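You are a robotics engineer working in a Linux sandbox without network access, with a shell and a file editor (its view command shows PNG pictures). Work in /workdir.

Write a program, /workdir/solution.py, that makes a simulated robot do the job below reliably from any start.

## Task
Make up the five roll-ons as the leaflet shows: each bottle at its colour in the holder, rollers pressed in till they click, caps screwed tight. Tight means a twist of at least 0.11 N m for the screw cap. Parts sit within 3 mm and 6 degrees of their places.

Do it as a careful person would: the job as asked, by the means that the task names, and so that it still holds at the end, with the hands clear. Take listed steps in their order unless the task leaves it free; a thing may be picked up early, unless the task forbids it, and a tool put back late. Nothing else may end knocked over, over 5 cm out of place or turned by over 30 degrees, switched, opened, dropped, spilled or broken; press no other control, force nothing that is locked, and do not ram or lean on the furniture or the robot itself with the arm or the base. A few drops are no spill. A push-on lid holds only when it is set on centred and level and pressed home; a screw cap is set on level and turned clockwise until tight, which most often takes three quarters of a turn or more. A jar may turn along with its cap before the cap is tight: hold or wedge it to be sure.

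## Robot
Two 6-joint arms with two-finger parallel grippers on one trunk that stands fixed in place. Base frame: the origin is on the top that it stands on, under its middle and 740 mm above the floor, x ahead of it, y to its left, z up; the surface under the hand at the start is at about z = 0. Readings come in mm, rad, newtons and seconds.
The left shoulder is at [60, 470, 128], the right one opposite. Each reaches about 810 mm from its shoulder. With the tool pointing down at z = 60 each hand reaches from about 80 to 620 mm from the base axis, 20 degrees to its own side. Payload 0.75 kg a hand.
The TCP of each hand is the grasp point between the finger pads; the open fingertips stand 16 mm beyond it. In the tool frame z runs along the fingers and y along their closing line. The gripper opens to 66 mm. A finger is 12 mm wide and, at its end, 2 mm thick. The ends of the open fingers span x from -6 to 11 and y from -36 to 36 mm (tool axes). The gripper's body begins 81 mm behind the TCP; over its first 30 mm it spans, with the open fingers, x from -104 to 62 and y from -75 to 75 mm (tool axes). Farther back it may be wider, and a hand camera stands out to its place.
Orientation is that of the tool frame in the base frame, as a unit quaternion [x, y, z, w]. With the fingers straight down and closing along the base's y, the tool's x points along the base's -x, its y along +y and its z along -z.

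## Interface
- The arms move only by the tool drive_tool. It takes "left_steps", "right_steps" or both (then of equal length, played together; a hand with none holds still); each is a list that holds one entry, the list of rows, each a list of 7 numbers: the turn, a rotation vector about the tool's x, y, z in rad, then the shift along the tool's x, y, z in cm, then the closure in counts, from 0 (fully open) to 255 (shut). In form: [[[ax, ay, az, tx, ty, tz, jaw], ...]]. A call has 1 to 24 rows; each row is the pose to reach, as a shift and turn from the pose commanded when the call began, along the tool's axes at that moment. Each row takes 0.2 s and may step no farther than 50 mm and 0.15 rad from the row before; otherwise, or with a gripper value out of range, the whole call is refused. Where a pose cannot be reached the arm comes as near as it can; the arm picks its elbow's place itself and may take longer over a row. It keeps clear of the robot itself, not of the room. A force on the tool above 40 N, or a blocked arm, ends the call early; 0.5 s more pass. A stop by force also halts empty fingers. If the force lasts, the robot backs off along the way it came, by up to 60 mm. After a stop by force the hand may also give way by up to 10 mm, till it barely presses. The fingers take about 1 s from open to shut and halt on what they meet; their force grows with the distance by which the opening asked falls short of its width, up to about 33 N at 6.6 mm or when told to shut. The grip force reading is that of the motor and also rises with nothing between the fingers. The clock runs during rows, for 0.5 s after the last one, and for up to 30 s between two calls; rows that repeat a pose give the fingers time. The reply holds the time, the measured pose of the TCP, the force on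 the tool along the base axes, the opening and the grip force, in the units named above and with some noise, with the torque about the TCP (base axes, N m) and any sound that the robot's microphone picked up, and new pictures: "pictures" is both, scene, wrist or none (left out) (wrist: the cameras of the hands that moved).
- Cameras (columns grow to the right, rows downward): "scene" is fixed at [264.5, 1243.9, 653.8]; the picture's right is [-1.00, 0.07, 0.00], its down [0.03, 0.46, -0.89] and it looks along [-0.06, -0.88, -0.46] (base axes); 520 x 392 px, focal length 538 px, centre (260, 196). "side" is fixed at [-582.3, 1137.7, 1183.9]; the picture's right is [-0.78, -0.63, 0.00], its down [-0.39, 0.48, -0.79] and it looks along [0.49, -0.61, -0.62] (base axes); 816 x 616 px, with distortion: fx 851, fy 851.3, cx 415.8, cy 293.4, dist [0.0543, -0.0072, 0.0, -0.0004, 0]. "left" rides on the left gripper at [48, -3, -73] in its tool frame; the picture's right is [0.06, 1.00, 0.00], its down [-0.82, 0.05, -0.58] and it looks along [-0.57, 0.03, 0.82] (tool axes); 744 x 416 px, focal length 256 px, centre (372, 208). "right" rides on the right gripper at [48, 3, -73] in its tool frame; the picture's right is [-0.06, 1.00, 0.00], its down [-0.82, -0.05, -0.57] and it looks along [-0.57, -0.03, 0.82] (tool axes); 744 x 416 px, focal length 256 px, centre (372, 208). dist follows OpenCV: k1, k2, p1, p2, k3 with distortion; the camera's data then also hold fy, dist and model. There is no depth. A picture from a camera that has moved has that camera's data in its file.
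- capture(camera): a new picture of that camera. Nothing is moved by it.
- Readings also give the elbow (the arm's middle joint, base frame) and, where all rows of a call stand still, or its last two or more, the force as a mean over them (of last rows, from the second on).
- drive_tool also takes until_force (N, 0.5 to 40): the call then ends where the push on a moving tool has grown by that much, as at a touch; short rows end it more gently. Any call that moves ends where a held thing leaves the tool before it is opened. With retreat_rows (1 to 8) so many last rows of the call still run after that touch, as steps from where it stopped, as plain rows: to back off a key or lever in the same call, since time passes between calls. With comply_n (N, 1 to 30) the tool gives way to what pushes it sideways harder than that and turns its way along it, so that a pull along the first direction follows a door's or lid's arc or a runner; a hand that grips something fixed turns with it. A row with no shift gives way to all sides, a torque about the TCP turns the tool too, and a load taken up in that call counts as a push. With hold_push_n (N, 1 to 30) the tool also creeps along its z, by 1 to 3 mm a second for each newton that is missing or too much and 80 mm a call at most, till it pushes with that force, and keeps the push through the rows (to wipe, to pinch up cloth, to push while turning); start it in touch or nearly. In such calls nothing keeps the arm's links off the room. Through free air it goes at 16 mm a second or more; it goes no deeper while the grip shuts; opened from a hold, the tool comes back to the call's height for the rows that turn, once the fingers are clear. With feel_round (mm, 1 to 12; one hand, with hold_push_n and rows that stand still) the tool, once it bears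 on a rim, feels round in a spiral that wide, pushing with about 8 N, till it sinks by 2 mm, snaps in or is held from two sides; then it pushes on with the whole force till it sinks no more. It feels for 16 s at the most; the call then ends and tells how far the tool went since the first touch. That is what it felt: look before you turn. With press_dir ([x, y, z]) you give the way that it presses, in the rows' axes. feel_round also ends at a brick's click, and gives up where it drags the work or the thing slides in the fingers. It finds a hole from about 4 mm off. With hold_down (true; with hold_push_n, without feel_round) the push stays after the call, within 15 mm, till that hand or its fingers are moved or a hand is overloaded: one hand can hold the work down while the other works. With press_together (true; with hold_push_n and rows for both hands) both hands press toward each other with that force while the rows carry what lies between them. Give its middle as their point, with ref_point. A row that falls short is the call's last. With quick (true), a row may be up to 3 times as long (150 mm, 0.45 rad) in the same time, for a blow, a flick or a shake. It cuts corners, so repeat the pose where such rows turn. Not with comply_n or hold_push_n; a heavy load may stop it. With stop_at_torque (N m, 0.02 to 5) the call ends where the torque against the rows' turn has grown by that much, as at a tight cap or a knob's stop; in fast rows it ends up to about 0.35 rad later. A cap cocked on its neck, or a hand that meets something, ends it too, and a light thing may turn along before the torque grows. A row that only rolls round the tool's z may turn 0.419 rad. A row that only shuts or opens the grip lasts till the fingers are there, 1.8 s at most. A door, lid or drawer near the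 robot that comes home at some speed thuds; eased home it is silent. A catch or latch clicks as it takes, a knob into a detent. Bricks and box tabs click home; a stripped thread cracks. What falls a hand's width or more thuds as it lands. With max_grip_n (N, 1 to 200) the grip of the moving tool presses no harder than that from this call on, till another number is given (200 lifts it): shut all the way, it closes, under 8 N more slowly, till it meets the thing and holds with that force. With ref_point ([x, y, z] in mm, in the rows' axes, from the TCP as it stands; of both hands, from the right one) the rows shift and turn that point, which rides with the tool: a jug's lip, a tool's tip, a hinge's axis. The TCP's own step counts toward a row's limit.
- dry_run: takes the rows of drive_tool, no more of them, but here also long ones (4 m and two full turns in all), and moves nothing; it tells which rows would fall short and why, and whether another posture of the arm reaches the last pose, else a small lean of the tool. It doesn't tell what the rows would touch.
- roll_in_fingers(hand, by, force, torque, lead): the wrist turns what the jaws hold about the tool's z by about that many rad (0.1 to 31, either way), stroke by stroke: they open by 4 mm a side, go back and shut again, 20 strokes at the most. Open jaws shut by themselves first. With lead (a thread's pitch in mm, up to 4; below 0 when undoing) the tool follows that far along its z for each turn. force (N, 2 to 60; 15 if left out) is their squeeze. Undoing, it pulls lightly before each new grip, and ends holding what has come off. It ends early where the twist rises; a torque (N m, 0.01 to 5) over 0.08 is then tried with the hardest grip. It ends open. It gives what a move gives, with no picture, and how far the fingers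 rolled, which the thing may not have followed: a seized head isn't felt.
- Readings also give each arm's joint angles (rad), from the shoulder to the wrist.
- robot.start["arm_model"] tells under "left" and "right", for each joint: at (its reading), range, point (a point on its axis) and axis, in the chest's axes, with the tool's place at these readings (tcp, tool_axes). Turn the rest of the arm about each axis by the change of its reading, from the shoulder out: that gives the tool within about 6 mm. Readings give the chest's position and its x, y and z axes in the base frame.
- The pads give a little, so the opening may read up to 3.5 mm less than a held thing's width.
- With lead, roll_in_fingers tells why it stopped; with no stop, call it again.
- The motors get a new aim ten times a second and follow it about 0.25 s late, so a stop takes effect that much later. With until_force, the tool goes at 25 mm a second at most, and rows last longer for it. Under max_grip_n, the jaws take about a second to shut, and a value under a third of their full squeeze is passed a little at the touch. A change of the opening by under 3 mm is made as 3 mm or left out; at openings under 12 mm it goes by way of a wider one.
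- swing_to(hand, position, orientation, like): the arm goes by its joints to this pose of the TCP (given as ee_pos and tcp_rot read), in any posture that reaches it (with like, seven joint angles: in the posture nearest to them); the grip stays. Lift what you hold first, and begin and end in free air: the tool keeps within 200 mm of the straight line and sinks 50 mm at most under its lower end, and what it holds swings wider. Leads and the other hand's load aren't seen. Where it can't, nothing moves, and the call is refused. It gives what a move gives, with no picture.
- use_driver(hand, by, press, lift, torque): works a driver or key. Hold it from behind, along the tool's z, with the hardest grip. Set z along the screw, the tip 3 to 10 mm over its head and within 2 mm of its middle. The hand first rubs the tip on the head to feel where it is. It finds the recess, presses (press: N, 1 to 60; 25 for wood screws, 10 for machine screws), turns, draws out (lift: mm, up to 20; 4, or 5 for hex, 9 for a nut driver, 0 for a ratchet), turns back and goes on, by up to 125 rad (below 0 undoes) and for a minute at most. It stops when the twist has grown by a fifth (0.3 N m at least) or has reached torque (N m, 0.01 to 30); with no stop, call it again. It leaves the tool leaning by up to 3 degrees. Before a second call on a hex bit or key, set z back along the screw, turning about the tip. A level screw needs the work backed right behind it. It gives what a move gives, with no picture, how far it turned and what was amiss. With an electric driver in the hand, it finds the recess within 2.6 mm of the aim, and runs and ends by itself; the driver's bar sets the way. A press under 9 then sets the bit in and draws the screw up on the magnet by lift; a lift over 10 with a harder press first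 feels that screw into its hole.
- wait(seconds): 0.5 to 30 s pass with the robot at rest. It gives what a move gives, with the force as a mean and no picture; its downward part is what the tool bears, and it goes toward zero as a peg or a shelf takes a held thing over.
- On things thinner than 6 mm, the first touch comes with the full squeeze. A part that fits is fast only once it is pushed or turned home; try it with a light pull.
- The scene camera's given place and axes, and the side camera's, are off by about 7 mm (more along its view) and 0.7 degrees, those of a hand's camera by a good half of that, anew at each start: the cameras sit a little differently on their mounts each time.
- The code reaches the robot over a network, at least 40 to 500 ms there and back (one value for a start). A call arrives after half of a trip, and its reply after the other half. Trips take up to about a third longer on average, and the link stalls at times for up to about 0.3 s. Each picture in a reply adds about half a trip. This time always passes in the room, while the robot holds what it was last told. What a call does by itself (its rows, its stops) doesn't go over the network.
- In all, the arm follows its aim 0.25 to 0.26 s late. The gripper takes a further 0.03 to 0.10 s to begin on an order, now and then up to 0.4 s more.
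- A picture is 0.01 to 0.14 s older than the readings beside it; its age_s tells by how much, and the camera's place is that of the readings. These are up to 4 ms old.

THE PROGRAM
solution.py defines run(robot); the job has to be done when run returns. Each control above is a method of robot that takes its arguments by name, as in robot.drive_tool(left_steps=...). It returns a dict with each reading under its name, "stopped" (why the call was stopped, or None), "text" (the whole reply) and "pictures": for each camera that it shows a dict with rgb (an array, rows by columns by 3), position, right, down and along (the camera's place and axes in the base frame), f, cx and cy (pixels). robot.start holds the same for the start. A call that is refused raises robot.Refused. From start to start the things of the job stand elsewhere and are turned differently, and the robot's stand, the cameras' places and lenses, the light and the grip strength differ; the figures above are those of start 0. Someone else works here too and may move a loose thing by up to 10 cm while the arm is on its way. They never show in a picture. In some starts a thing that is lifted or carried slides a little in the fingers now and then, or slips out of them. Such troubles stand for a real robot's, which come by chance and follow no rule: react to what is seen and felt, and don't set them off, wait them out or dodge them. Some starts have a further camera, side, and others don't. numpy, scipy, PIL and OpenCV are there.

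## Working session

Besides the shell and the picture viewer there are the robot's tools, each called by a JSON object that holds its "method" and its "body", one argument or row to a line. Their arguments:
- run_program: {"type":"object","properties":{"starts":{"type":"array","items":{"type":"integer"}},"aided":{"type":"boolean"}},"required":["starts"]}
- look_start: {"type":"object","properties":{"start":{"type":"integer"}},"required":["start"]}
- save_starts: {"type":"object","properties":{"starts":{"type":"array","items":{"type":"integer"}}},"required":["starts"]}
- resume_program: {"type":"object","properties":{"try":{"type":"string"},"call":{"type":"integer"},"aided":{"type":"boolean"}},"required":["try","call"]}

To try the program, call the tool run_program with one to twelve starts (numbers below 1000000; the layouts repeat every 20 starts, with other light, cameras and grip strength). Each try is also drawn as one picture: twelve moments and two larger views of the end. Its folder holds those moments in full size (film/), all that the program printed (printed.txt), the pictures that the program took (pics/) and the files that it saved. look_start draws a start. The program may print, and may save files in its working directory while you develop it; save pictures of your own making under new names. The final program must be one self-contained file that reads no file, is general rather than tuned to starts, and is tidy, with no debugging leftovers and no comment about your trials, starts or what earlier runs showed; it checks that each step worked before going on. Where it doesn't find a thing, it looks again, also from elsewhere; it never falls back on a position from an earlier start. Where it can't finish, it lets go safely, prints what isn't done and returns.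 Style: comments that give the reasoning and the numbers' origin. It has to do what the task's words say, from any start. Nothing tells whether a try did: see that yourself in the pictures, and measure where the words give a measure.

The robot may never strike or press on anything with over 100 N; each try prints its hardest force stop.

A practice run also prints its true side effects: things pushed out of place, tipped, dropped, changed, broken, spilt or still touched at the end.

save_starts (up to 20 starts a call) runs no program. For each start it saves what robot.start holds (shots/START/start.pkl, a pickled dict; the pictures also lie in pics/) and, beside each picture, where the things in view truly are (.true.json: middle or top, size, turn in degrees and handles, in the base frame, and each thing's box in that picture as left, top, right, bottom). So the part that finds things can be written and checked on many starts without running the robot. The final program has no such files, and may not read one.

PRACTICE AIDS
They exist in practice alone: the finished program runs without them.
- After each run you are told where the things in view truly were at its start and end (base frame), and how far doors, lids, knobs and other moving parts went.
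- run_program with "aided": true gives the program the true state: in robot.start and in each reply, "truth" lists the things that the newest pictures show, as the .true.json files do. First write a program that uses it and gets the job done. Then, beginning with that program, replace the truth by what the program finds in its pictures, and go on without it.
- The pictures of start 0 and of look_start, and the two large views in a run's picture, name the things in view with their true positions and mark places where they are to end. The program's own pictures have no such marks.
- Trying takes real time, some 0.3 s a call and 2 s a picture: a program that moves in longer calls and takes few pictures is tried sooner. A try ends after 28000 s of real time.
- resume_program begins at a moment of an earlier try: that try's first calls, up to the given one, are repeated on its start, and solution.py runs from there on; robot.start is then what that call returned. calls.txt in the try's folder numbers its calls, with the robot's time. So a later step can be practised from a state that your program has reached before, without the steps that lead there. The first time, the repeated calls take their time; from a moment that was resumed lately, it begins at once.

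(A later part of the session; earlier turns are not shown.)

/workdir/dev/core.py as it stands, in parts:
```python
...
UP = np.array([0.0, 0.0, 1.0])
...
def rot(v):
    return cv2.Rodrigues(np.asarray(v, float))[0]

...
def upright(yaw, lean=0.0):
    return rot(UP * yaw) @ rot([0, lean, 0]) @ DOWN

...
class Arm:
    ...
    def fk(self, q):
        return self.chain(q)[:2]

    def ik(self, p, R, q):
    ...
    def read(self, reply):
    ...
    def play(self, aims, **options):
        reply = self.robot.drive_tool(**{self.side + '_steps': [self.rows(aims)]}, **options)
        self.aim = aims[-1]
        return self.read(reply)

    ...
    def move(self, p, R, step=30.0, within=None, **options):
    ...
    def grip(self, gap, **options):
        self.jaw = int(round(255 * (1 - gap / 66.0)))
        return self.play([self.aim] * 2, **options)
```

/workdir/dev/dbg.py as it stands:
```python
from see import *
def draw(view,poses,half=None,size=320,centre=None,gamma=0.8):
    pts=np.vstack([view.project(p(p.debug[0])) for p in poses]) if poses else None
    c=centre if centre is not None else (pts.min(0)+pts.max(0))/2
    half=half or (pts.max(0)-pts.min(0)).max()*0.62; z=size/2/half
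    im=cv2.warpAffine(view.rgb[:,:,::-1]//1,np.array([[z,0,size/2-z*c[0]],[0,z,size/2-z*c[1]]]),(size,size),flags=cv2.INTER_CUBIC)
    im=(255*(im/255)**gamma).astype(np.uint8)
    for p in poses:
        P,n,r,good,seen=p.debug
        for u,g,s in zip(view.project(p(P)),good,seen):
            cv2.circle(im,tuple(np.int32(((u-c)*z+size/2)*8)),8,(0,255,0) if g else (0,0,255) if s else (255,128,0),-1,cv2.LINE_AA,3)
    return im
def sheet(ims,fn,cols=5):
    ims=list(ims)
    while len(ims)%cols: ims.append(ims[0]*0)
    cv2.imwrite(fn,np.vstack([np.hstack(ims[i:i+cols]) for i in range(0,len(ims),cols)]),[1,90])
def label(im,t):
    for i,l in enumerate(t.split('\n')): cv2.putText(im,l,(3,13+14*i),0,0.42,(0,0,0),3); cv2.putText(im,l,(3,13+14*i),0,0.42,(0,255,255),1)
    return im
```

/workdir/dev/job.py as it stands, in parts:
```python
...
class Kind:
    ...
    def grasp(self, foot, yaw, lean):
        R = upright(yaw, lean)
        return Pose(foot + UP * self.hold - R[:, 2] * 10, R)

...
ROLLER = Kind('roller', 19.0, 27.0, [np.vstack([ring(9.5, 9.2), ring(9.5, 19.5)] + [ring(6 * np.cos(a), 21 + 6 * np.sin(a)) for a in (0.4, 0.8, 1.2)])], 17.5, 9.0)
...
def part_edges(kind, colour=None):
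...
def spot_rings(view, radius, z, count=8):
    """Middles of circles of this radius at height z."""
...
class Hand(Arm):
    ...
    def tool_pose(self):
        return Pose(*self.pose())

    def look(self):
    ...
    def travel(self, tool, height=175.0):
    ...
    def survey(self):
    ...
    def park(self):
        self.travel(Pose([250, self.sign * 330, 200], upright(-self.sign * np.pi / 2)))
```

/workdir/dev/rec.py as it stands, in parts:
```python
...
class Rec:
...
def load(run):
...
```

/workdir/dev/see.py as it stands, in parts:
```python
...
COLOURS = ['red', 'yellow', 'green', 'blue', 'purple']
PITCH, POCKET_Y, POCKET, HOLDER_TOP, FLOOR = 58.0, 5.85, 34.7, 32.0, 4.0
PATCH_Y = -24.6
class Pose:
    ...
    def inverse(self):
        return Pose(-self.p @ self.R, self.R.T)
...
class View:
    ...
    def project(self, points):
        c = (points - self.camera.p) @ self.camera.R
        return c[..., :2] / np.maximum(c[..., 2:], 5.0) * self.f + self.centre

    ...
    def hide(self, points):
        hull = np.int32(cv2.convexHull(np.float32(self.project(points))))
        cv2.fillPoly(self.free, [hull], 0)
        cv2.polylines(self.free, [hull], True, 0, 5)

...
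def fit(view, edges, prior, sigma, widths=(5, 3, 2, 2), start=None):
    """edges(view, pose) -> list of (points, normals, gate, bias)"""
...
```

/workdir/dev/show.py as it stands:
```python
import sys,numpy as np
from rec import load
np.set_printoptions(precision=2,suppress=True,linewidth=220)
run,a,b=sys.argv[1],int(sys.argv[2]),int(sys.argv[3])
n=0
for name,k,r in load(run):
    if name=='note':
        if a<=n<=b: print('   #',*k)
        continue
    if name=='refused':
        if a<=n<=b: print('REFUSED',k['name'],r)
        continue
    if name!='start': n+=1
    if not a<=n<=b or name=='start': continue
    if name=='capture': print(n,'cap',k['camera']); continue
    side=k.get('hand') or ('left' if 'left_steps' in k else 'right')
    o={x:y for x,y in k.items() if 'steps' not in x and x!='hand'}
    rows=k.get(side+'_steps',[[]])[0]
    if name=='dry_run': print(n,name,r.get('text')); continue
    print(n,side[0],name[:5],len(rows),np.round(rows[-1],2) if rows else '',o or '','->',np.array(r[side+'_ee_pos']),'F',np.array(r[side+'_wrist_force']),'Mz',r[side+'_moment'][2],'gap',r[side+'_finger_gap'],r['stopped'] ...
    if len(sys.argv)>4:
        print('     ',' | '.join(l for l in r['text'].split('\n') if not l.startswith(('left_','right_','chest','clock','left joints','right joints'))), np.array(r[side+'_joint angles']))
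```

```bash
cd /workdir
sed -i 's/58.0, 5.85, 34.7, 32.0, 4.0/58.0, 5.85, 34.7, 32.0, 8.0/' dev/see.py
cat > dev/dv.py <<'E'
"""dev helpers for resumed runs"""
import sys,pickle,os
from rec import Rec,load
from job import *
from dbg import *
np.set_printoptions(precision=1,suppress=True,linewidth=200)
def up(t,z): return Pose(t.p+UP*z,t.R)
def hands(robot,start,cal=None):
    if 'arm_model' not in robot.start:
        robot.start['arm_model']=pickle.load(open(f'/workdir/shots/{start%20}/start.pkl','rb'))['arm_model']
    robot=Rec(robot); H=[Hand(robot,'left'),Hand(robot,'right')]
    for h in H: h.aim=h.q.copy(); h.jaw=int(255*(1-h.gap/66))
    if cal and os.path.exists(cal):
        for h,c in zip(H,pickle.load(open(cal,'rb'))): h.error,h.mount,h.holder=c
    elif cal:
        for h in H: h.jaw=0; h.park()
        for h in H: print(h.survey()); h.park()
        pickle.dump([(h.error,h.mount,h.holder) for h in H],open(cal,'wb'))
    return robot,H[0],H[1]
def extra(r): return ' | '.join(l for l in r['text'].split('\n') if not l.startswith(('left_','right_','chest','clock','left joints','right joints')))
E
cat > solution.py <<'E'
import sys
sys.path.insert(0,'/workdir/dev')
from dv import *
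def run(robot):
    print(list(robot.start))
    robot,L,R=hands(robot,0,'/workdir/dev/cal0.pkl'); ims=[]
    h=R; print(h.error*1e3,h.holder.p)
    h.travel(Pose([290,-190,170],upright(np.pi/2,0.4))); v=h.look()
    S=spot_rings(v,6.3,32); print([(p.round().tolist(),round(float(s),2)) for p,s in S])
    p=min((p for p,s in S[:5]),key=lambda p:np.linalg.norm(p-[251,-130]))
    b=Pose([*p,11]); yaw=np.pi/2; h.jaw=int(255*(1-32/66))
    h.travel(up(ROLLER.grasp(b.p,yaw,0),35)); v=h.look()
    b=fit(v,part_edges(ROLLER),b,[8,8,1,.003,.003,.001],(10,6,3,2)); ims.append(draw(v,[b],half=50)); print(b.p,b.support)
    t=ROLLER.grasp(b.p,yaw,0); h.move(t.p,t.R,15,0.8); v=h.look()
    b=fit(v,part_edges(ROLLER),b,[8,8,1,.003,.003,.001],(10,6,3,2)); ims.append(draw(v,[b],half=50)); print(b.p,b.support,(v.tool.inverse()*b).p)
    h.grip(0); print(h.gap); held=h.tool_pose().inverse()*b
    for z in (0,20,60):
        h.move(t.p+UP*z,t.R); v=h.look()
        b=fit(v,part_edges(ROLLER),v.tool*held,[3,3,3,.05,.05,.001],(8,5,3,2)); ims.append(draw(v,[b],half=50)); print(b.support,(v.tool.inverse()*b).p,h.force)
    held=v.tool.inverse()*b
    t=Pose([215,-5,6],b.R)*held.inverse(); h.travel(t); v=h.look()
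    b=fit(v,part_edges(ROLLER),v.tool*held,[3,3,3,.05,.05,.001],(8,5,3,2)); ims.append(draw(v,[b],half=50)); print(b.support,(v.tool.inverse()*b).p,h.force)
    h.move(t.p-UP*8,t.R,4); print(h.tool_pose().p-t.p,h.force)
    h.grip(30); h.move(t.p+UP*35,t.R); 
    for yaw,lean,z in ((yaw,0,35),(yaw,-0.5,10),(0,-0.5,10)):
        t=up(ROLLER.grasp(np.array([215,-5,0]),yaw,lean),z+20); h.move(t.p,t.R); v=h.look()
        b=fit(v,part_edges(ROLLER),Pose([215,-5,0]),[8,8,1,.003,.003,.001],(10,6,3,2)); ims.append(draw(v,[b],half=50)); print(b.p,b.support); ims.append(draw(v,[],half=50,centre=v.project(b([0,0,13]))))
    h.park()
    sheet(ims,'b.jpg',4)
E
```

```text
(no output)
```

{"method": "resume_program", "body": {
  "try": "010_start0",
  "call": 181,
  "aided": true
}}

```text
start 0: the program crashed; ended at 304 s after 58 calls; force stops 0; side effects: none; picture: runs/012_start0/film.png
truly, at the start (base frame, mm): capping holder middle [218.0, 138.0, 16.0], turned -29.0 degrees; red scent bottle middle [330.0, 418.0, 40.0], turned -74.0 degrees; yellow scent bottle middle [312.0, 480.0, 40.0], turned -74.0 degrees; green scent bottle middle [278.0, 370.0, 40.0], turned -74.0 degrees; blue scent bottle middle [348.0, 357.0, 40.0], turned -74.0 degrees; purple scent bottle middle [260.0, 431.0, 40.0], turned -74.0 degrees; ball roller middle [256.0, -82.0, 24.0], turned -96.0 degrees; screw cap middle [318.0, -89.0, 21.0], turned -96.0 degrees; ball roller middle [251.0, -130.0, 24.0], turned -96.0 degrees; screw cap middle [313.0, -136.0, 21.0], turned -96.0 degrees; ball roller middle [246.0, -178.0, 24.0], turned -96.0 degrees; screw cap middle [308.0, -184.0, 21.0], turned -96.0 degrees; ball roller middle [242.0, -226.0, 24.0], turned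 -96.0 degrees; screw cap middle [303.0, -232.0, 21.0], turned -96.0 degrees; ball roller middle [237.0, -273.0, 24.0], turned -96.0 degrees; screw cap middle [298.0, -280.0, 21.0], turned -96.0 degrees
truly, at the end (base frame, mm): capping holder middle [218.0, 138.0, 16.0], turned -29.0 degrees; red scent bottle middle [119.0, 198.0, 44.0], turned 151.0 degrees; yellow scent bottle middle [169.0, 171.0, 44.0], turned 61.0 degrees; green scent bottle middle [220.0, 143.0, 44.0], turned 61.0 degrees; blue scent bottle middle [271.0, 116.0, 44.0], turned 60.0 degrees; purple scent bottle middle [323.0, 88.0, 44.0], turned 59.0 degrees; ball roller middle [256.0, -82.0, 24.0], turned -96.0 degrees; screw cap middle [318.0, -89.0, 21.0], turned -96.0 degrees; ball roller middle [218.0, -2.0, 13.0], turned -100.0 degrees; screw cap middle [313.0, -136.0, 21.0], turned -96.0 degrees; ball roller middle [246.0, -178.0, 24.0], turned -96.0 degrees; screw cap middle [308.0, -184.0, 21.0], turned -96.0 degrees; ball roller middle [242.0, -226.0, 24.0], turned -96.0 degrees; screw cap middle [303.0, -232.0, 21.0], turned -96.0 degrees; ball roller middle [237.0, -273.0, 24.0], turned -96.0 degrees; screw cap middle [298.0, -280.0, 21.0], turned -96.0 degrees
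['stopped', 'text', 'clock', 'left_ee_pos', 'left_tcp_rot', 'left_wrist_force', 'left_moment', 'left_finger_gap', 'left_grasp_force', 'left_joint angles', 'left_elbow', 'right_ee_pos', 'right_tcp_rot', 'right_wrist_force', 'right_moment', 'right_finger_gap', 'right_grasp_force', 'right_joint angles', 'right_elbow', "left joints allow a turn about the tool's z of", 'chest position', 'chest axes', 'truth', 'pictures', 'arm_model']
[1.4 1.4 0.7]
[1.6 2.5 1.1 2.  1.9]
[ -0.1  10.2 -14.6 -43.7  78.   24.1   0.    0.    0.    0.    0.    0. ] [215. 138.   0.]
[([249.0, -82.0], 0.69), ([245.0, -130.0], 0.62), ([239.0, -179.0], 0.57), ([229.0, -276.0], 0.55), ([234.0, -222.0], 0.53), ([295.0, -179.0], 0.51), ([231.0, -75.0], 0.41), ([313.0, -108.0], 0.4)]
[ 244.9 -131.1   11.2] 1.0
[ 245.  -131.4   11.4] 0.8983050847457628 [ 0.7 -0.2 25.9]
17.2
0.8333333333333334 [-0.2 -0.1 26. ] [-0.3 -2.4  0.4]
0.8709677419354839 [ 0.6  0.  25.2] [ 1.4 -0.2 -2.4]
0.8387096774193549 [ 0.7 -0.  25. ] [-0.1 -0.2 -2.4]
0.625 [ 0.4  1.3 29. ] [0.1 1.6 0.9]
[-1.2  1.2 -4.6] [-1.8 -3.2  9. ]
[214.1  -2.1   0.1] 0.9743589743589743
[214.7  -2.2  -0.6] 0.6153846153846154
Traceback (most recent call last):
  File "solution.py", line 26, in run
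    t=up(ROLLER.grasp(np.array([215,-5,0]),yaw,lean),z+20); h.move(t.p,t.R); v=h.look()
                                                            ~~~~~~^^^^^^^^^
  File "/workdir/dev/core.py", line 155, in move
    raise ValueError('out of reach %s' % (p,))
ValueError: out of reach [210.2  -5.   56.3]
```

```bash
cd /workdir; python3 - <<'E'
import cv2,numpy as np,glob
fs=sorted(glob.glob('runs/012_start0/pics/*right.png'))[-8:]; print(fs)
ims=[cv2.resize(cv2.imread(f)[90:290,265:465],None,fx=2,fy=2,interpolation=cv2.INTER_CUBIC) for f in fs]
cv2.imwrite('v1.jpg',np.vstack([np.hstack(ims[:4]),np.hstack(ims[4:])]))
E
```

```text
['runs/012_start0/pics/253_right.png', 'runs/012_start0/pics/256_right.png', 'runs/012_start0/pics/259_right.png', 'runs/012_start0/pics/261_right.png', 'runs/012_start0/pics/263_right.png', 'runs/012_start0/pics/268_right.png', 'runs/012_start0/pics/273_right.png', 'runs/012_start0/pics/275_right.png']
```

View /workdir/v1.jpg

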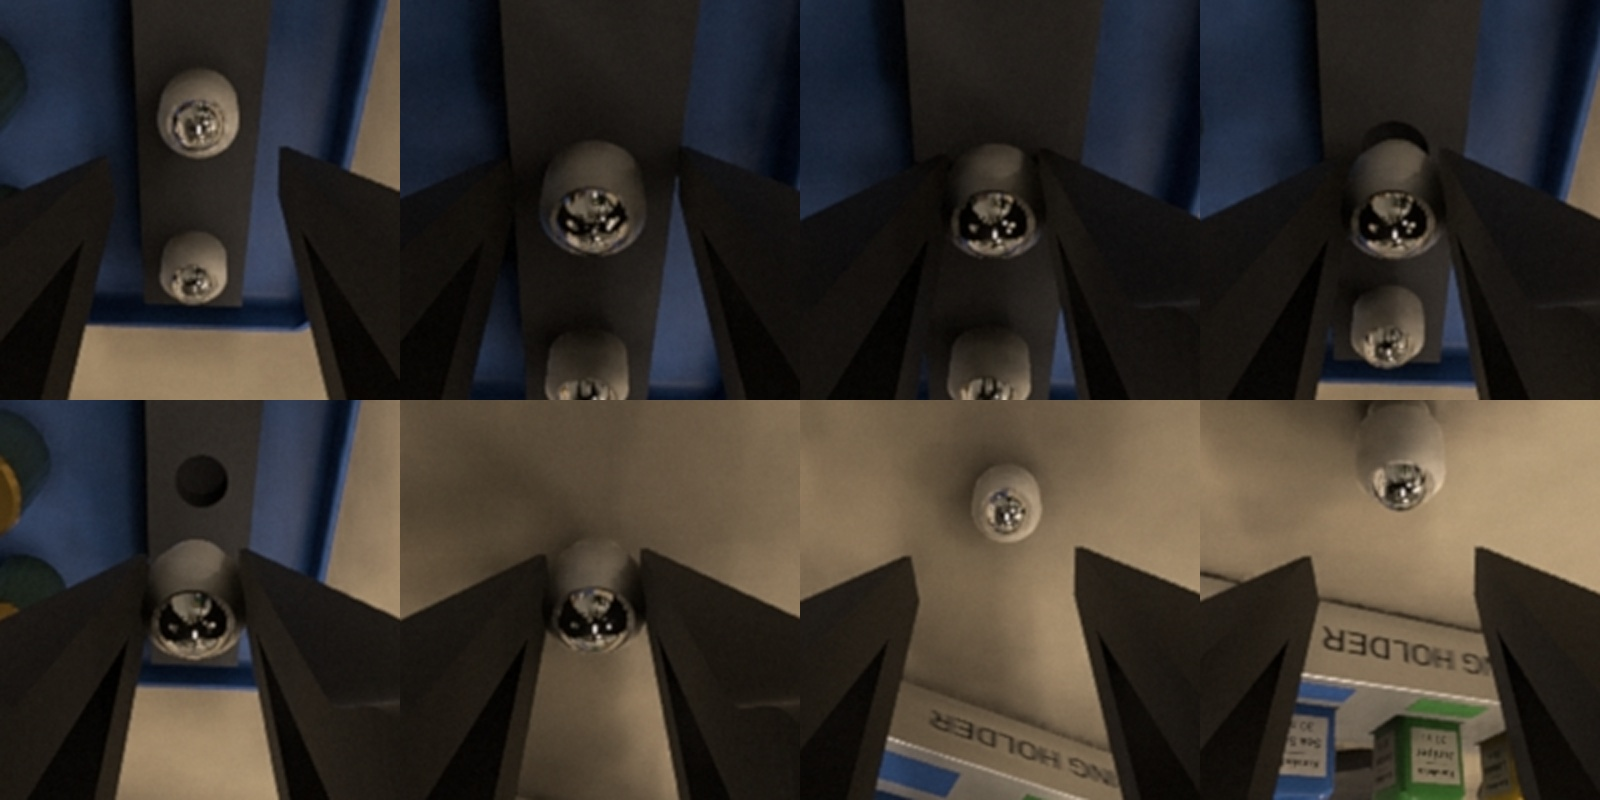

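```bash
cd /workdir; tail -3 runs/012_start0/calls.txt | cut -c1-200; tail -2 runs/010_start0/calls.txt | cut -c1-200; python3 - <<'E'
import sys; sys.path.insert(0,'dev')
import cv2,numpy as np
ims=[cv2.resize(cv2.imread(f'runs/012_start0/pics/{n}_right.png')[y:y+80,x:x+80],None,fx=6,fy=6,interpolation=cv2.INTER_CUBIC) for n,x,y in ((256,322,150),(261,322,150),(275,325,75))]
cv2.imwrite('v1.jpg',(255*(np.hstack(ims)/255)**0.7))
E
```

```text
237 301.6 s capture
238 303.4 s drive_tool
239 303.6 s capture
180 216.8 s drive_tool
181 217.8 s drive_tool[ WARN:0@0.053] global loadsave.cpp:1063 imwrite_ Unsupported depth image for selected encoder is fallbacked to CV_8U.
```

View /workdir/v1.jpg

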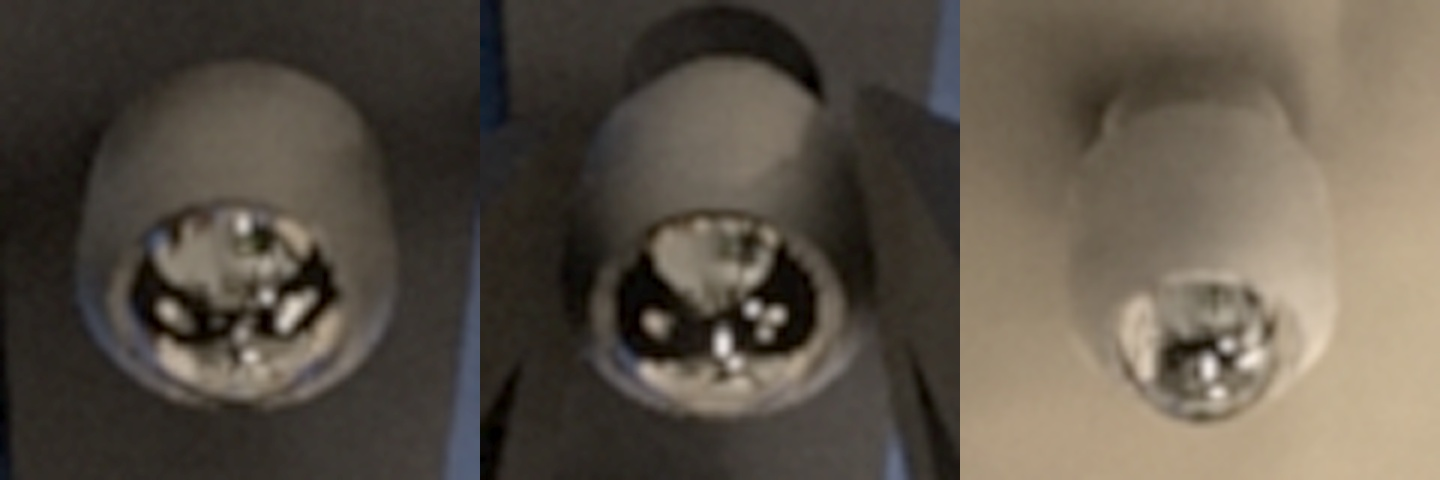

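```bash
cd /workdir; cat > solution.py <<'E'
import sys
sys.path.insert(0,'/workdir/dev')
from dv import *
def run(robot):
    robot,L,R=hands(robot,0,'/workdir/dev/cal0.pkl'); ims=[]
    R.park(); h=L
    b=Pose(L.holder(R.holder.inverse()([214.1,-2.1,0]))); yaw=-np.pi/2; h.jaw=int(255*(1-32/66))
    h.travel(up(ROLLER.grasp(b.p,yaw,0),45)); v=h.look()
    S=spot_rings(v,6.3,21); print([(p.round().tolist(),round(float(s),2)) for p,s in S[:4]])
    b=Pose([*S[0][0],0])
    b=fit(v,part_edges(ROLLER),b,[8,8,1,.003,.003,.001],(6,3,2)); ims.append(draw(v,[b],half=50)); print(b.p,b.support)
    t=ROLLER.grasp(b.p,yaw,0); h.move(t.p,t.R,15,0.8); v=h.look()
    b=fit(v,part_edges(ROLLER),b,[8,8,1,.003,.003,.001],(6,3,2)); ims.append(draw(v,[b],half=50)); print(b.p,b.support,(v.tool.inverse()*b).p)
    h.grip(0); print(h.gap); held=h.tool_pose().inverse()*b; held.p[1]=0
    k=2; B=h.holder*Pose([(k-2)*PITCH,POCKET_Y,FLOOR]); yaw=h.holder.yaw+np.pi/2
    h.travel(up(ROLLER.grasp(B([0,0,72]),yaw,0),35))
    for hov in (4,4,4):
        v=h.look()
        b=fit(v,part_edges(ROLLER),v.tool*held,[.7,.5,5,.02,.02,.001],(6,3,2)); held=v.tool.inverse()*b
        for part in ROLLER.parts: v.hide(b(part))
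        B=fit(v,part_edges(BOTTLE,k),B,[5,5,1,.02,.02,.05],(10,6,3,2)); ims.append(draw(v,[b,B],half=80))
        print('held',held.p,b.support,'bottle',B.p,B.support,'miss',b.p-B([0,0,72]))
        t=Pose(B([0,0,72+hov]),rot(UP*b.yaw))*held.inverse()
        if np.linalg.norm((b.p-B([0,0,72]))[:2])<0.7 and b.p[2]<90: break
        h.move(t.p,t.R,15,0.7)
    print('n',robot.n)
    for d in (6,10,14):
        h.move(t.p-UP*d,t.R,3); print(d,h.tool_pose().p-t.p,h.force,extra(h.reply))
    v=h.look(); ims.append(draw(v,[],half=80,centre=np.array([372,180])))
    for F in (8,15,25):
        r=h.play([h.aim]*10,hold_push_n=F); print(F,h.tool_pose().p-t.p,h.force,extra(r))
    v=h.look(); ims.append(draw(v,[],half=80,centre=np.array([372,180])))
    h.move(h.tool_pose().p+UP*1,t.R); print(h.tool_pose().p-t.p,h.force)
    h.grip(30); h.move(t.p+UP*25,t.R); v=h.look();ims.append(draw(v,[],half=80,centre=np.array([372,150])))
    sheet(ims,'b.jpg',4)
E
```

```text
(no output)
```

{"method": "resume_program", "body": {
  "try": "012_start0",
  "call": 239,
  "aided": true
}}

```text
start 0: the program ran to its end; ended at 353 s after 41 calls; force stops 0; side effects: none; picture: runs/013_start0/film.png
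truly, at the start (base frame, mm): capping holder middle [218.0, 138.0, 16.0], turned -29.0 degrees; red scent bottle middle [330.0, 418.0, 40.0], turned -74.0 degrees; yellow scent bottle middle [312.0, 480.0, 40.0], turned -74.0 degrees; green scent bottle middle [278.0, 370.0, 40.0], turned -74.0 degrees; blue scent bottle middle [348.0, 357.0, 40.0], turned -74.0 degrees; purple scent bottle middle [260.0, 431.0, 40.0], turned -74.0 degrees; ball roller middle [256.0, -82.0, 24.0], turned -96.0 degrees; screw cap middle [318.0, -89.0, 21.0], turned -96.0 degrees; ball roller middle [251.0, -130.0, 24.0], turned -96.0 degrees; screw cap middle [313.0, -136.0, 21.0], turned -96.0 degrees; ball roller middle [246.0, -178.0, 24.0], turned -96.0 degrees; screw cap middle [308.0, -184.0, 21.0], turned -96.0 degrees; ball roller middle [242.0, -226.0, 24.0], turned -96.0 degrees; screw cap middle [303.0, -232.0, 21.0], turned -96.0 degrees; ball roller middle [237.0, -273.0, 24.0], turned -96.0 degrees; screw cap middle [298.0, -280.0, 21.0], turned -96.0 degrees
truly, at the end (base frame, mm): capping holder middle [218.0, 138.0, 16.0], turned -29.0 degrees; red scent bottle middle [119.0, 198.0, 44.0], turned 151.0 degrees; yellow scent bottle middle [169.0, 171.0, 44.0], turned 61.0 degrees; green scent bottle middle [221.0, 143.0, 44.0], turned 60.0 degrees; blue scent bottle middle [271.0, 116.0, 44.0], turned 60.0 degrees; purple scent bottle middle [323.0, 88.0, 44.0], turned 59.0 degrees; ball roller middle [256.0, -82.0, 24.0], turned -96.0 degrees; screw cap middle [318.0, -89.0, 21.0], turned -96.0 degrees; ball roller middle [221.0, 143.0, 84.0], turned 54.0 degrees; screw cap middle [313.0, -136.0, 21.0], turned -96.0 degrees; ball roller middle [246.0,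 -178.0, 24.0], turned -96.0 degrees; screw cap middle [308.0, -184.0, 21.0], turned -96.0 degrees; ball roller middle [242.0, -226.0, 24.0], turned -96.0 degrees; screw cap middle [303.0, -232.0, 21.0], turned -96.0 degrees; ball roller middle [237.0, -273.0, 24.0], turned -96.0 degrees; screw cap middle [298.0, -280.0, 21.0], turned -96.0 degrees
[([208.0, -6.0], 0.58), ([232.0, -58.0], 0.36), ([212.0, -55.0], 0.35), ([243.0, -98.0], 0.32)]
[207.2  -5.8  -0.2] 1.0
[207.3  -6.1  -1.5] 0.7307692307692307 [-2.8  1.  28.3]
17.6
held [-2.7  0.2 27.9] 0.7333333333333333 bottle [210.3 137.4   7. ] 0.7476635514018691 miss [ 1.5  3.3 42.3]
held [-2.7  0.3 28. ] 0.8 bottle [210.1 137.5   7. ] 0.5454545454545454 miss [-0.7 -0.6  4.1]
held [-2.7  0.3 28. ] 0.8620689655172413 bottle [209.8 137.3   6.9] 0.5652173913043478 miss [-0.8  0.2  4.1]
n 29
6 [ 0.6 -0.8 -3.5] [-0.6 -0.4  1.4] 
10 [  0.3  -0.8 -10.3] [1.1 0.1 3.2] 
14 [  0.5  -1.6 -11. ] [ 0.3 -0.6 11.4] 
8 [  0.5  -1.7 -11. ] [ 1.5 -0.7  9.2] 
15 [  0.5  -2.  -12.3] [ 0.4  1.1 17. ] heard: snap
25 [  1.2  -3.  -12.2] [-2.2  4.8 26.7] 
[  1.2  -3.1 -12.5] [-2.4  6.6 20.3]
```

```bash
cd /workdir/dev; python3 show.py 013_start0 29 41 | cut -c1-210
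```

```text
29 l drive 1 [ -0.01  -0.     0.     0.13  -0.17   0.27 255.  ]  -> [219.5 138.4 109.4] F [-0.5  1.3 -0.1] Mz 0.05 gap 17.6  
30 l drive 3 [ -0.01  -0.     0.    -0.12   0.26   0.94 255.  ]  -> [220.2 137.2 105.8] F [-0.6 -0.4  1.4] Mz -0.02 gap 17.6  
31 l drive 3 [ -0.    -0.     0.01   0.21   0.27   0.63 255.  ]  -> [219.9 137.1  99. ] F [1.1 0.1 3.2] Mz -0.06 gap 17.6  
32 l drive 2 [  0.    -0.     0.    -0.01   0.04   0.42 255.  ]  -> [220.  136.3  98.3] F [ 0.3 -0.6 11.4] Mz 0.07 gap 17.6  
33 cap left
34 l drive 10 [  0.   0.   0.   0.   0.   0. 255.] {'hold_push_n': 8} -> [220.  136.2  98.3] F [ 1.5 -0.7  9.2] Mz 0.09 gap 17.6  
35 l drive 10 [  0.   0.   0.   0.   0.   0. 255.] {'hold_push_n': 15} -> [220.  135.9  97.1] F [ 0.4  1.1 17. ] Mz 0.06 gap 17.6  
36 l drive 10 [  0.   0.   0.   0.   0.   0. 255.] {'hold_push_n': 25} -> [220.6 134.9  97.2] F [-2.2  4.8 26.7] Mz 0.09 gap 17.6  
37 cap left
38 l drive 1 [ -0.02  -0.02  -0.     0.01  -0.11  -0.16 255.  ]  -> [220.7 134.8  96.9] F [-2.4  6.6 20.3] Mz 0.06 gap 17.6  
39 l drive 2 [  0.   0.   0.   0.   0.   0. 139.]  -> [220.2 136.7  83.9] F [-0.5  1.6  1.9] Mz -0.02 gap 30.4  
40 l drive 2 [  0.02   0.01  -0.01  -0.27  -0.01  -5.04 139.  ]  -> [217.4 140.6 122.4] F [-0.2 -0.4 -2.4] Mz -0.05 gap 30.4  
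41 cap left
```

View /workdir/runs/013_start0/b.jpg

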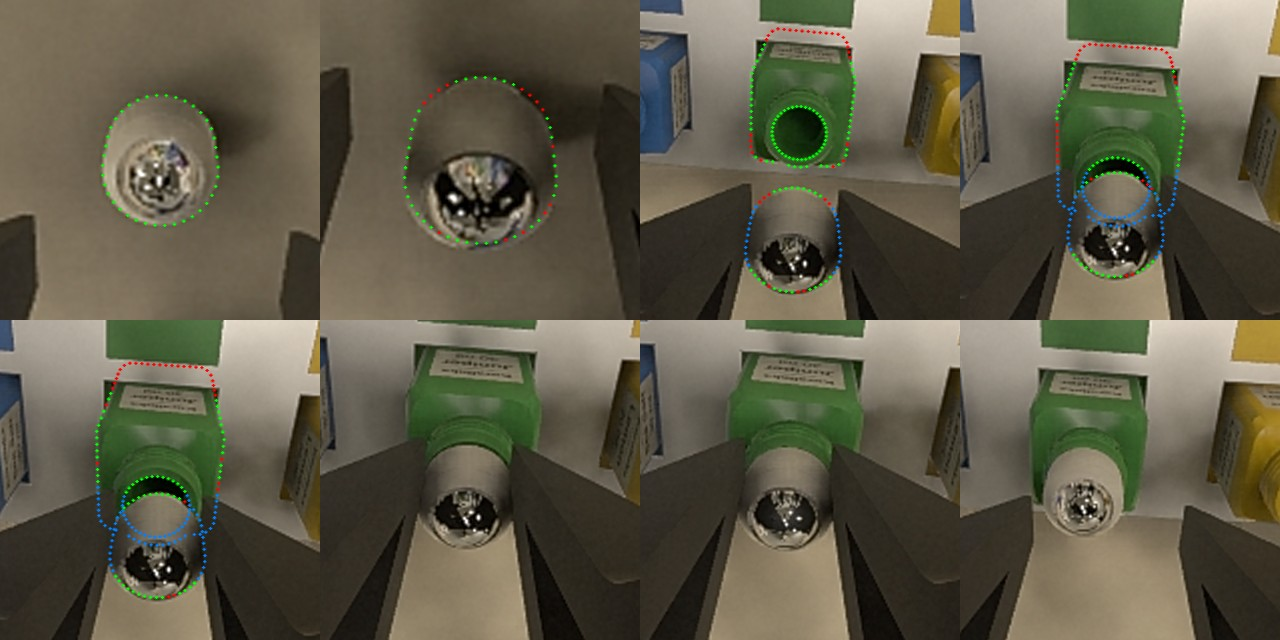

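```bash
cd /workdir/dev
cat > c4.py <<'E'
import sys
from core import *
from rec import load
np.set_printoptions(precision=2,suppress=True,linewidth=200)
class F: pass
def chain(run,side):
    L=load(run); r=F(); r.start=L[0][2]; A=Arm(r,side); out=[]; n=0
    def tq():
        J=A.chain(A.q)[2].copy(); J[:3]/=1000
        return J.T@np.r_[A.reply[side+'_wrist_force'],A.reply[side+'_moment']]
    for name,k,rep in L[1:]:
        if name in('note','refused','capture','dry_run'): continue
        q0=A.q.copy(); t0=tq(); A.read(rep)
        if name!='drive_tool' or side+'_steps' not in k or 'hold_push_n' in k or rep['stopped']: continue
        row=k[side+'_steps'][0][-1]
        if np.abs(row[3:6]).max()>3 or np.abs(row[:3]).max()>0.1: continue
        p,R=A.fk(q0); c=A.ik(p+R@np.array(row[3:6])*10,R@rot(row[:3]),q0)
        out.append(np.r_[(c-A.q)*1e3,tq()-t0,t0,(A.q-q0)*1e3])
    return np.array(out)
for runs,side in ((['010_start0','013_start0'],'left'),(['012_start0'],'right'),(['005_start11'],'left'),(['005_start14'],'left'),(['004_start7'],'left')):
    D=np.vstack([chain(r,side) for r in runs]); print(runs,len(D))
    for j in range(6):
        a=np.polyfit(D[:,6+j],D[:,j],1); b=np.polyfit(D[:,j],D[:,6+j],1)
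        print(j,'mrad/Nm',a[0].round(1),(1/b[0]).round(1),'res',np.std(D[:,j]-np.polyval(a,D[:,6+j])).round(1),'of',D[:,j].std().round(1),'torque range',np.percentile(D[:,12+j],[10,50,90]))
E
python3 c4.py
```

```text
['010_start0', '013_start0'] 112
0 mrad/Nm -7.2 -36.7 res 4.8 of 5.4 torque range [-0.32 -0.04  0.23]
1 mrad/Nm -3.4 -7.9 res 8.9 of 11.9 torque range [-0.89  0.17  0.95]
2 mrad/Nm -3.8 -6.3 res 4.9 of 7.8 torque range [-1.75 -0.28  1.4 ]
3 mrad/Nm -3.2 -145.0 res 3.6 of 3.7 torque range [-0.19 -0.03  0.14]
4 mrad/Nm -3.8 -20.8 res 6.3 of 7.0 torque range [-0.95 -0.05  0.76]
5 mrad/Nm -36.5 -186.4 res 4.5 of 5.0 torque range [-0.06 -0.    0.07]
['012_start0'] 8
0 mrad/Nm -5.4 -35.5 res 3.9 of 4.2 torque range [-0.15  0.17  0.38]
1 mrad/Nm -2.1 -6.0 res 5.0 of 6.2 torque range [-1.79 -0.18  0.68]
2 mrad/Nm -4.0 -16.1 res 5.5 of 6.4 torque range [-1.31 -0.4   0.73]
3 mrad/Nm -4.2 -21.1 res 1.2 of 1.3 torque range [-0.08  0.07  0.19]
4 mrad/Nm -7.1 -11.7 res 3.5 of 5.7 torque range [-0.45 -0.11  0.5 ]
5 mrad/Nm -62.8 -124.3 res 2.5 of 3.6 torque range [-0.01  0.04  0.07]
['005_start11'] 76
0 mrad/Nm -7.9 -30.2 res 4.0 of 4.7 torque range [-0.22  0.01  0.34]
1 mrad/Nm 1.0 260.9 res 8.4 of 8.5 torque range [-0.36  0.18  0.71]
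2 mrad/Nm -4.2 -6.5 res 4.0 of 6.8 torque range [-1.67 -0.42  1.61]
3 mrad/Nm -4.5 -89.3 res 3.0 of 3.0 torque range [-0.14 -0.01  0.14]
4 mrad/Nm -0.6 -33.6 res 3.5 of 3.5 torque range [-1.2  -0.23  0.96]
5 mrad/Nm -38.3 -200.3 res 4.3 of 4.7 torque range [-0.06 -0.02  0.06]
['005_start14'] 52
0 mrad/Nm -3.7 -34.4 res 4.1 of 4.4 torque range [-0.39 -0.04  0.3 ]
1 mrad/Nm -3.7 -79.6 res 8.1 of 8.3 torque range [-0.25  0.09  0.82]
2 mrad/Nm -4.9 -9.3 res 4.7 of 6.8 torque range [-1.65 -0.24  1.6 ]
3 mrad/Nm -1.4 -158.4 res 2.5 of 2.5 torque range [-0.18 -0.02  0.13]
4 mrad/Nm 0.8 55.0 res 4.1 of 4.1 torque range [-1.07 -0.22  0.99]
5 mrad/Nm -35.6 -174.7 res 3.4 of 3.8 torque range [-0.07 -0.04  0.02]
['004_start7'] 160
0 mrad/Nm -6.6 -50.4 res 4.6 of 4.9 torque range [-0.28 -0.03  0.26]
1 mrad/Nm -5.4 -48.3 res 7.2 of 7.6 torque range [-0.62 -0.07  0.76]
2 mrad/Nm -3.6 -9.2 res 4.7 of 6.1 torque range [-1.05 -0.07  0.98]
3 mrad/Nm -4.4 -108.2 res 3.4 of 3.5 torque range [-0.22 -0.02  0.19]
4 mrad/Nm -3.5 -16.4 res 4.2 of 4.7 torque range [-0.58 -0.04  0.42]
5 mrad/Nm -14.3 -401.2 res 3.9 of 4.0 torque range [-0.06 -0.01  0.06]
```

```bash
cd /workdir; cat > solution.py <<'E'
import sys
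sys.path.insert(0,'/workdir/dev')
from dv import *
def run(robot):
    robot,L,R=hands(robot,0,'/workdir/dev/cal0.pkl'); ims=[]
    h=L; h.jaw=255; t=h.tool_pose(); t.p+=[0.8,-0.2,0]
    for off in ((1.5,0),(0,1.5),(-1.5,0),(0,-1.5),(2.5,0),(0,2.5),(-2.5,0),(0,-2.5)):
        p=t.p+[*off,0]
        h.move(p+UP*4,t.R,15); h.move(p-UP*1,t.R,15,0.5); a=h.tool_pose().p-t.p
        h.move(p-UP*9,t.R,3); print(off,a,'->',h.tool_pose().p-t.p,h.force,extra(h.reply))
    p=t.p+[2.2,2.2,0]
    h.move(p+UP*4,t.R,15); h.move(p-UP*3,t.R,15,0.5); print(h.tool_pose().p-t.p); c=h.reply['clock']
    r=h.play([h.aim]*10,hold_push_n=18,feel_round=5); print(h.tool_pose().p-t.p,h.force,extra(r),r['stopped'],r['clock']-c); print(r.keys())
    for i in range(4):
        h.play([h.ik(*(lambda p,R:(p+UP*3,R))(*h.fk(h.aim)),h.aim)]); print(h.tool_pose().p-t.p,h.force)
    h.grip(30); print(h.tool_pose().p-t.p,h.force); h.move(t.p+UP*25,t.R)
E
```

```text
(no output)
```

{"method": "resume_program", "body": {
  "try": "013_start0",
  "call": 268,
  "aided": true
}}

```text
start 0: the program ran to its end; ended at 416 s after 67 calls; force stops 0; side effects: none; picture: runs/014_start0/film.png
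truly, at the start (base frame, mm): capping holder middle [218.0, 138.0, 16.0], turned -29.0 degrees; red scent bottle middle [330.0, 418.0, 40.0], turned -74.0 degrees; yellow scent bottle middle [312.0, 480.0, 40.0], turned -74.0 degrees; green scent bottle middle [278.0, 370.0, 40.0], turned -74.0 degrees; blue scent bottle middle [348.0, 357.0, 40.0], turned -74.0 degrees; purple scent bottle middle [260.0, 431.0, 40.0], turned -74.0 degrees; ball roller middle [256.0, -82.0, 24.0], turned -96.0 degrees; screw cap middle [318.0, -89.0, 21.0], turned -96.0 degrees; ball roller middle [251.0, -130.0, 24.0], turned -96.0 degrees; screw cap middle [313.0, -136.0, 21.0], turned -96.0 degrees; ball roller middle [246.0, -178.0, 24.0], turned -96.0 degrees; screw cap middle [308.0, -184.0, 21.0], turned -96.0 degrees; ball roller middle [242.0, -226.0, 24.0], turned -96.0 degrees; screw cap middle [303.0, -232.0, 21.0], turned -96.0 degrees; ball roller middle [237.0, -273.0, 24.0], turned -96.0 degrees; screw cap middle [298.0, -280.0, 21.0], turned -96.0 degrees
truly, at the end (base frame, mm): capping holder middle [218.0, 138.0, 16.0], turned -29.0 degrees; red scent bottle middle [119.0, 198.0, 44.0], turned 151.0 degrees; yellow scent bottle middle [169.0, 171.0, 44.0], turned 61.0 degrees; green scent bottle middle [222.0, 144.0, 44.0], turned 60.0 degrees; blue scent bottle middle [271.0, 116.0, 44.0], turned 60.0 degrees; purple scent bottle middle [323.0, 88.0, 44.0], turned 59.0 degrees; ball roller middle [256.0, -82.0, 24.0], turned -96.0 degrees; screw cap middle [318.0, -89.0, 21.0], turned -96.0 degrees; ball roller middle [222.0, 144.0, 84.0], turned 55.0 degrees; screw cap middle [313.0, -136.0, 21.0], turned -96.0 degrees; ball roller middle [246.0,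 -178.0, 24.0], turned -96.0 degrees; screw cap middle [308.0, -184.0, 21.0], turned -96.0 degrees; ball roller middle [242.0, -226.0, 24.0], turned -96.0 degrees; screw cap middle [303.0, -232.0, 21.0], turned -96.0 degrees; ball roller middle [237.0, -273.0, 24.0], turned -96.0 degrees; screw cap middle [298.0, -280.0, 21.0], turned -96.0 degrees
(1.5, 0) [ 1.3  0.2 -1.8] -> [ 4.7 -1.3 -3. ] [-0.5 -1.  11.2] 
(0, 1.5) [0.9 0.7 0.4] -> [ 1.8  0.1 -3. ] [ 1.   1.6 11. ] 
(-1.5, 0) [-1.3 -0.4 -0.7] -> [-1.7 -0.6 -8.6] [ 0.5 -0.2  2.3] 
(0, -1.5) [ 0.1 -1.6 -0.6] -> [ 0.5 -1.5 -6.9] [0.3 0.3 1.2] 
(2.5, 0) [ 2.4  0.3 -1.7] -> [ 5.4 -2.8 -3.2] [-0.1 -0.4 12.1] 
(0, 2.5) [ 0.8  2.6 -1.3] -> [ 1.4  2.  -3.3] [-0.2  1.1 12.1] 
(-2.5, 0) [-2.6 -0.4 -1.6] -> [-1.7 -0.7 -7.4] [-0.7 -0.9  1.5] 
(0, -2.5) [ 0.2 -1.9 -1.1] -> [ 1.  -3.7 -7.4] [ 0.7 -0.2  2.5] 
[ 1.9  2.3 -3.2]
[ -1.8  -3.9 -11.8] [-0.7  1.3  4.6] the left tool went since the first touch: [-4.1, -5.9, -8.4] | heard: snap | stopped in row 10 (left hand): it sank and bears again, or is held from two sides; the commanded pose is now the measured one stopped in row 10 (left hand): it sank and bears again, or is held from two sides; the commanded pose is now the measured one 17.899999999999977
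dict_keys(['stopped', 'text', 'clock', 'left_ee_pos', 'left_tcp_rot', 'left_wrist_force', 'left_mean force', 'left_moment', 'left_finger_gap', 'left_grasp_force', 'left_joint angles', 'left_elbow', 'right_ee_pos', 'right_tcp_rot', 'right_wrist_force', 'right_mean force', 'right_moment', 'right_finger_gap', 'right_grasp_force', 'right_joint angles', 'right_elbow', "left joints allow a turn about the tool's z of", 'the left tool went since the first touch', 'chest position', 'chest axes', 'heard', 'stopped in row 10 (left hand)', 'truth', 'pictures'])
[ -2.   -3.4 -11.7] [ 0.5  0.  -0.5]
[ -2.3  -3.  -10.6] [ 0.4 -0.9 -3.9]
[-2.2 -3.  -9.3] [ 0.4 -1.2 -3.9]
[-2.2 -3.1 -6.6] [ 1.2 -0.9 -3.9]
[-2.2 -2.9 -4.6] [ 0.3 -1.8 -0.9]
```

```bash
cd /workdir
cat > solution.py <<'E'
import sys
sys.path.insert(0,'/workdir/dev')
from dv import *
def run(robot):
    robot,L,R=hands(robot,0,'/workdir/dev/cal0.pkl'); ims=[]
    L.park()
    def take(h,p,yaw):
        b=Pose(p); h.jaw=int(255*(1-42/66))
        h.travel(up(CAP.grasp(b.p,yaw,0),50)); v=h.look()
        S=spot_rings(v,14,p[2]+34); print([(p.round().tolist(),round(float(s),2)) for p,s in S[:4]])
        b=Pose([*min((s[0] for s in S),key=lambda x:np.linalg.norm(x-p[:2])),p[2]])
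        b=fit(v,part_edges(CAP),b,[8,8,1,.003,.003,.001],(6,3,2)); ims.append(draw(v,[b],half=70)); print(b.p,b.support)
        t=CAP.grasp(b.p,yaw,0); h.move(t.p,t.R,15,0.8); v=h.look()
        b=fit(v,part_edges(CAP),b,[8,8,1,.003,.003,.001],(6,3,2)); ims.append(draw(v,[b],half=70)); print(b.p,b.support,(v.tool.inverse()*b).p)
        h.grip(0); print(h.gap); held=h.tool_pose().inverse()*b; held.p[1]=0
        return held
    h=R; held=take(h,np.array([307,-136,4.]),np.pi/2)
    t=Pose([215,-5,5],rot(UP*(h.tool_pose()*held).yaw))*held.inverse(); h.travel(t); h.move(t.p-UP*7,t.R,4); print(h.tool_pose().p-t.p,h.force)
    h.grip(42); h.park()
    h=L; held=take(h,np.r_[L.holder(R.holder.inverse()([215,-5,0]))[:2],0],-np.pi/2)
    k=2; B=h.holder*Pose([(k-2)*PITCH,POCKET_Y,FLOOR]); yaw=h.holder.yaw+np.pi/2
    h.travel(up(CAP.grasp(B([0,0,90]),yaw,0),30))
    for hov in (3,3,3):
        v=h.look()
        b=fit(v,part_edges(CAP),v.tool*held,[.7,.5,5,.02,.02,.001],(6,3,2)); held=v.tool.inverse()*b
        for part in CAP.parts: v.hide(b(part))
        B=fit(v,part_edges(BOTTLE,k),B,[5,5,1,.02,.02,.05],(10,6,3,2)); ims.append(draw(v,[b,B],half=90))
        print('held',held.p,b.support,'bottle',B.p,B.support,'miss',b.p-B([0,0,90]))
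        t=Pose(B([0,0,90+hov]),rot(UP*b.yaw))*held.inverse()
        if np.linalg.norm((b.p-B([0,0,90]))[:2])<0.8 and b.p[2]<108: break
        h.move(t.p,t.R,15,0.7)
    print('n',robot.n)
    for d in (10,18,22,26,30,34):
        h.move(t.p-UP*d,t.R,3); print(d,h.tool_pose().p-t.p,h.force,extra(h.reply))
        if h.force[2]>6: break
    v=h.look(); ims.append(draw(v,[],half=90,centre=np.array([372,180])))
    print('n',robot.n)
    for i in range(10):
        r=h.read(robot.drive_tool(left_steps=[[[0,0,0.1*(j+1),0,0,0,255] for j in range(5)]],hold_push_n=5,stop_at_torque=0.2))
        print(i,h.tool_pose().p-t.p,round(h.q[5],2),h.force,r['left_moment'],r['stopped'],extra(r))
        if r['stopped']: break
    v=h.look(); ims.append(draw(v,[],half=90,centre=np.array([372,180])))
    sheet(ims,'b.jpg',4)
E
```

```text
(no output)
```

{"method": "resume_program", "body": {
  "try": "013_start0",
  "call": 280,
  "aided": true
}}

```text
start 0: the program ran to its end; ended at 420 s after 47 calls; force stops 0; side effects: roll cap1 is still touched; picture: runs/015_start0/film.png
truly, at the start (base frame, mm): capping holder middle [218.0, 138.0, 16.0], turned -29.0 degrees; red scent bottle middle [330.0, 418.0, 40.0], turned -74.0 degrees; yellow scent bottle middle [312.0, 480.0, 40.0], turned -74.0 degrees; green scent bottle middle [278.0, 370.0, 40.0], turned -74.0 degrees; blue scent bottle middle [348.0, 357.0, 40.0], turned -74.0 degrees; purple scent bottle middle [260.0, 431.0, 40.0], turned -74.0 degrees; ball roller middle [256.0, -82.0, 24.0], turned -96.0 degrees; screw cap middle [318.0, -89.0, 21.0], turned -96.0 degrees; ball roller middle [251.0, -130.0, 24.0], turned -96.0 degrees; screw cap middle [313.0, -136.0, 21.0], turned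 -96.0 degrees; ball roller middle [246.0, -178.0, 24.0], turned -96.0 degrees; screw cap middle [308.0, -184.0, 21.0], turned -96.0 degrees; ball roller middle [242.0, -226.0, 24.0], turned -96.0 degrees; screw cap middle [303.0, -232.0, 21.0], turned -96.0 degrees; ball roller middle [237.0, -273.0, 24.0], turned -96.0 degrees; screw cap middle [298.0, -280.0, 21.0], turned -96.0 degrees
truly, at the end (base frame, mm): capping holder middle [218.0, 138.0, 16.0], turned -29.0 degrees; red scent bottle middle [119.0, 198.0, 44.0], turned 151.0 degrees; yellow scent bottle middle [169.0, 171.0, 44.0], turned 61.0 degrees; green scent bottle middle [221.0, 142.0, 45.0], turned 60.0 degrees; blue scent bottle middle [271.0, 116.0, 44.0], turned 60.0 degrees; purple scent bottle middle [323.0, 88.0, 44.0], turned 59.0 degrees; ball roller middle [256.0, -82.0, 24.0], turned -96.0 degrees; screw cap middle [318.0, -89.0, 21.0], turned -96.0 degrees; ball roller middle [221.0, 140.0, 85.0], turned 45.0 degrees; screw cap middle [220.0, 134.0, 111.0], turned 125.0 degrees; ball roller middle [246.0, -178.0, 24.0], turned -96.0 degrees; screw cap middle [308.0, -184.0, 21.0], turned -96.0 degrees; ball roller middle [242.0, -226.0, 24.0], turned -96.0 degrees; screw cap middle [303.0, -232.0, 21.0], turned -96.0 degrees; ball roller middle [237.0, -273.0, 24.0], turned -96.0 degrees; screw cap middle [298.0, -280.0, 21.0], turned -96.0 degrees
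[([307.0, -139.0], 0.93), ([313.0, -91.0], 0.9), ([302.0, -186.0], 0.55), ([249.0, -174.0], 0.35)]
[ 307.2 -138.4    3.3] 0.7352941176470589
[ 306.9 -137.7    3. ] 0.75 [ 0.7  0.8 31.6]
27.6
[ 1.2  0.8 -6.3] [ 1.5  1.8 12.1]
[([210.0, -8.0], 0.82), ([238.0, -84.0], 0.37), ([235.0, -109.0], 0.3), ([213.0, -53.0], 0.28)]
[210.5  -9.   -1. ] 0.8412698412698413
[210.3  -9.7  -1.4] 0.8421052631578947 [-0.2  0.5 31.4]
27.6
held [-0.2 -0.  30.1] 0.95 bottle [211.1 136.2   7.7] 0.5844155844155844 miss [ 0.5  2.  33.8]
held [-0.3  0.1 30.2] 0.9666666666666667 bottle [209.2 132.8   7.2] 0.453125 miss [1.2 4.4 2.7]
held [-0.3  0.1 30.3] 0.95 bottle [207.2 128.9   7. ] 0.20634920634920634 miss [0.9 3.5 3.1]
n 34
10 [-0.5 -2.3 -4.2] [-1.6 -0.4 10. ] 
n 36
0 [-2.1 -0.6 -4.7] 1.71 [-3.1  2.4  7.9] [0.01, 0.0, 0.08] None 
1 [-2.6  1.3 -4.1] 1.22 [-3.8  4.   9.3] [0.13, 0.02, 0.16] None 
2 [-2.7  3.2 -3.8] 0.72 [-4.4  5.7  5.4] [0.07, -0.03, 0.08] None 
3 [-1.6  4.1 -2.8] 0.22 [-3.4  4.7  7.1] [0.2, 0.01, 0.15] None 
4 [ 0.8  5.1 -2.5] -0.28 [-1.9  5.2  9.2] [0.27, -0.03, 0.12] None 
5 [ 3.9  2.6 -3.9] -0.78 [-0.6  3.5  5. ] [0.04, -0.07, 0.06] None 
6 [ 5.1  2.9 -4.3] -1.28 [1.1 2.9 6.7] [0.13, 0.01, 0.16] None 
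7 [ 5.8  2.7 -4.5] -1.78 [1.  1.5 8. ] [0.16, 0.01, 0.08] None 
8 [ 5.5  1.1 -4.6] -2.29 [0.1 0.8 3.3] [0.05, -0.02, 0.04] None 
9 [ 5.2  0.4 -7. ] -2.78 [0.6 0.4 7.1] [0.16, 0.0, 0.13] None
```

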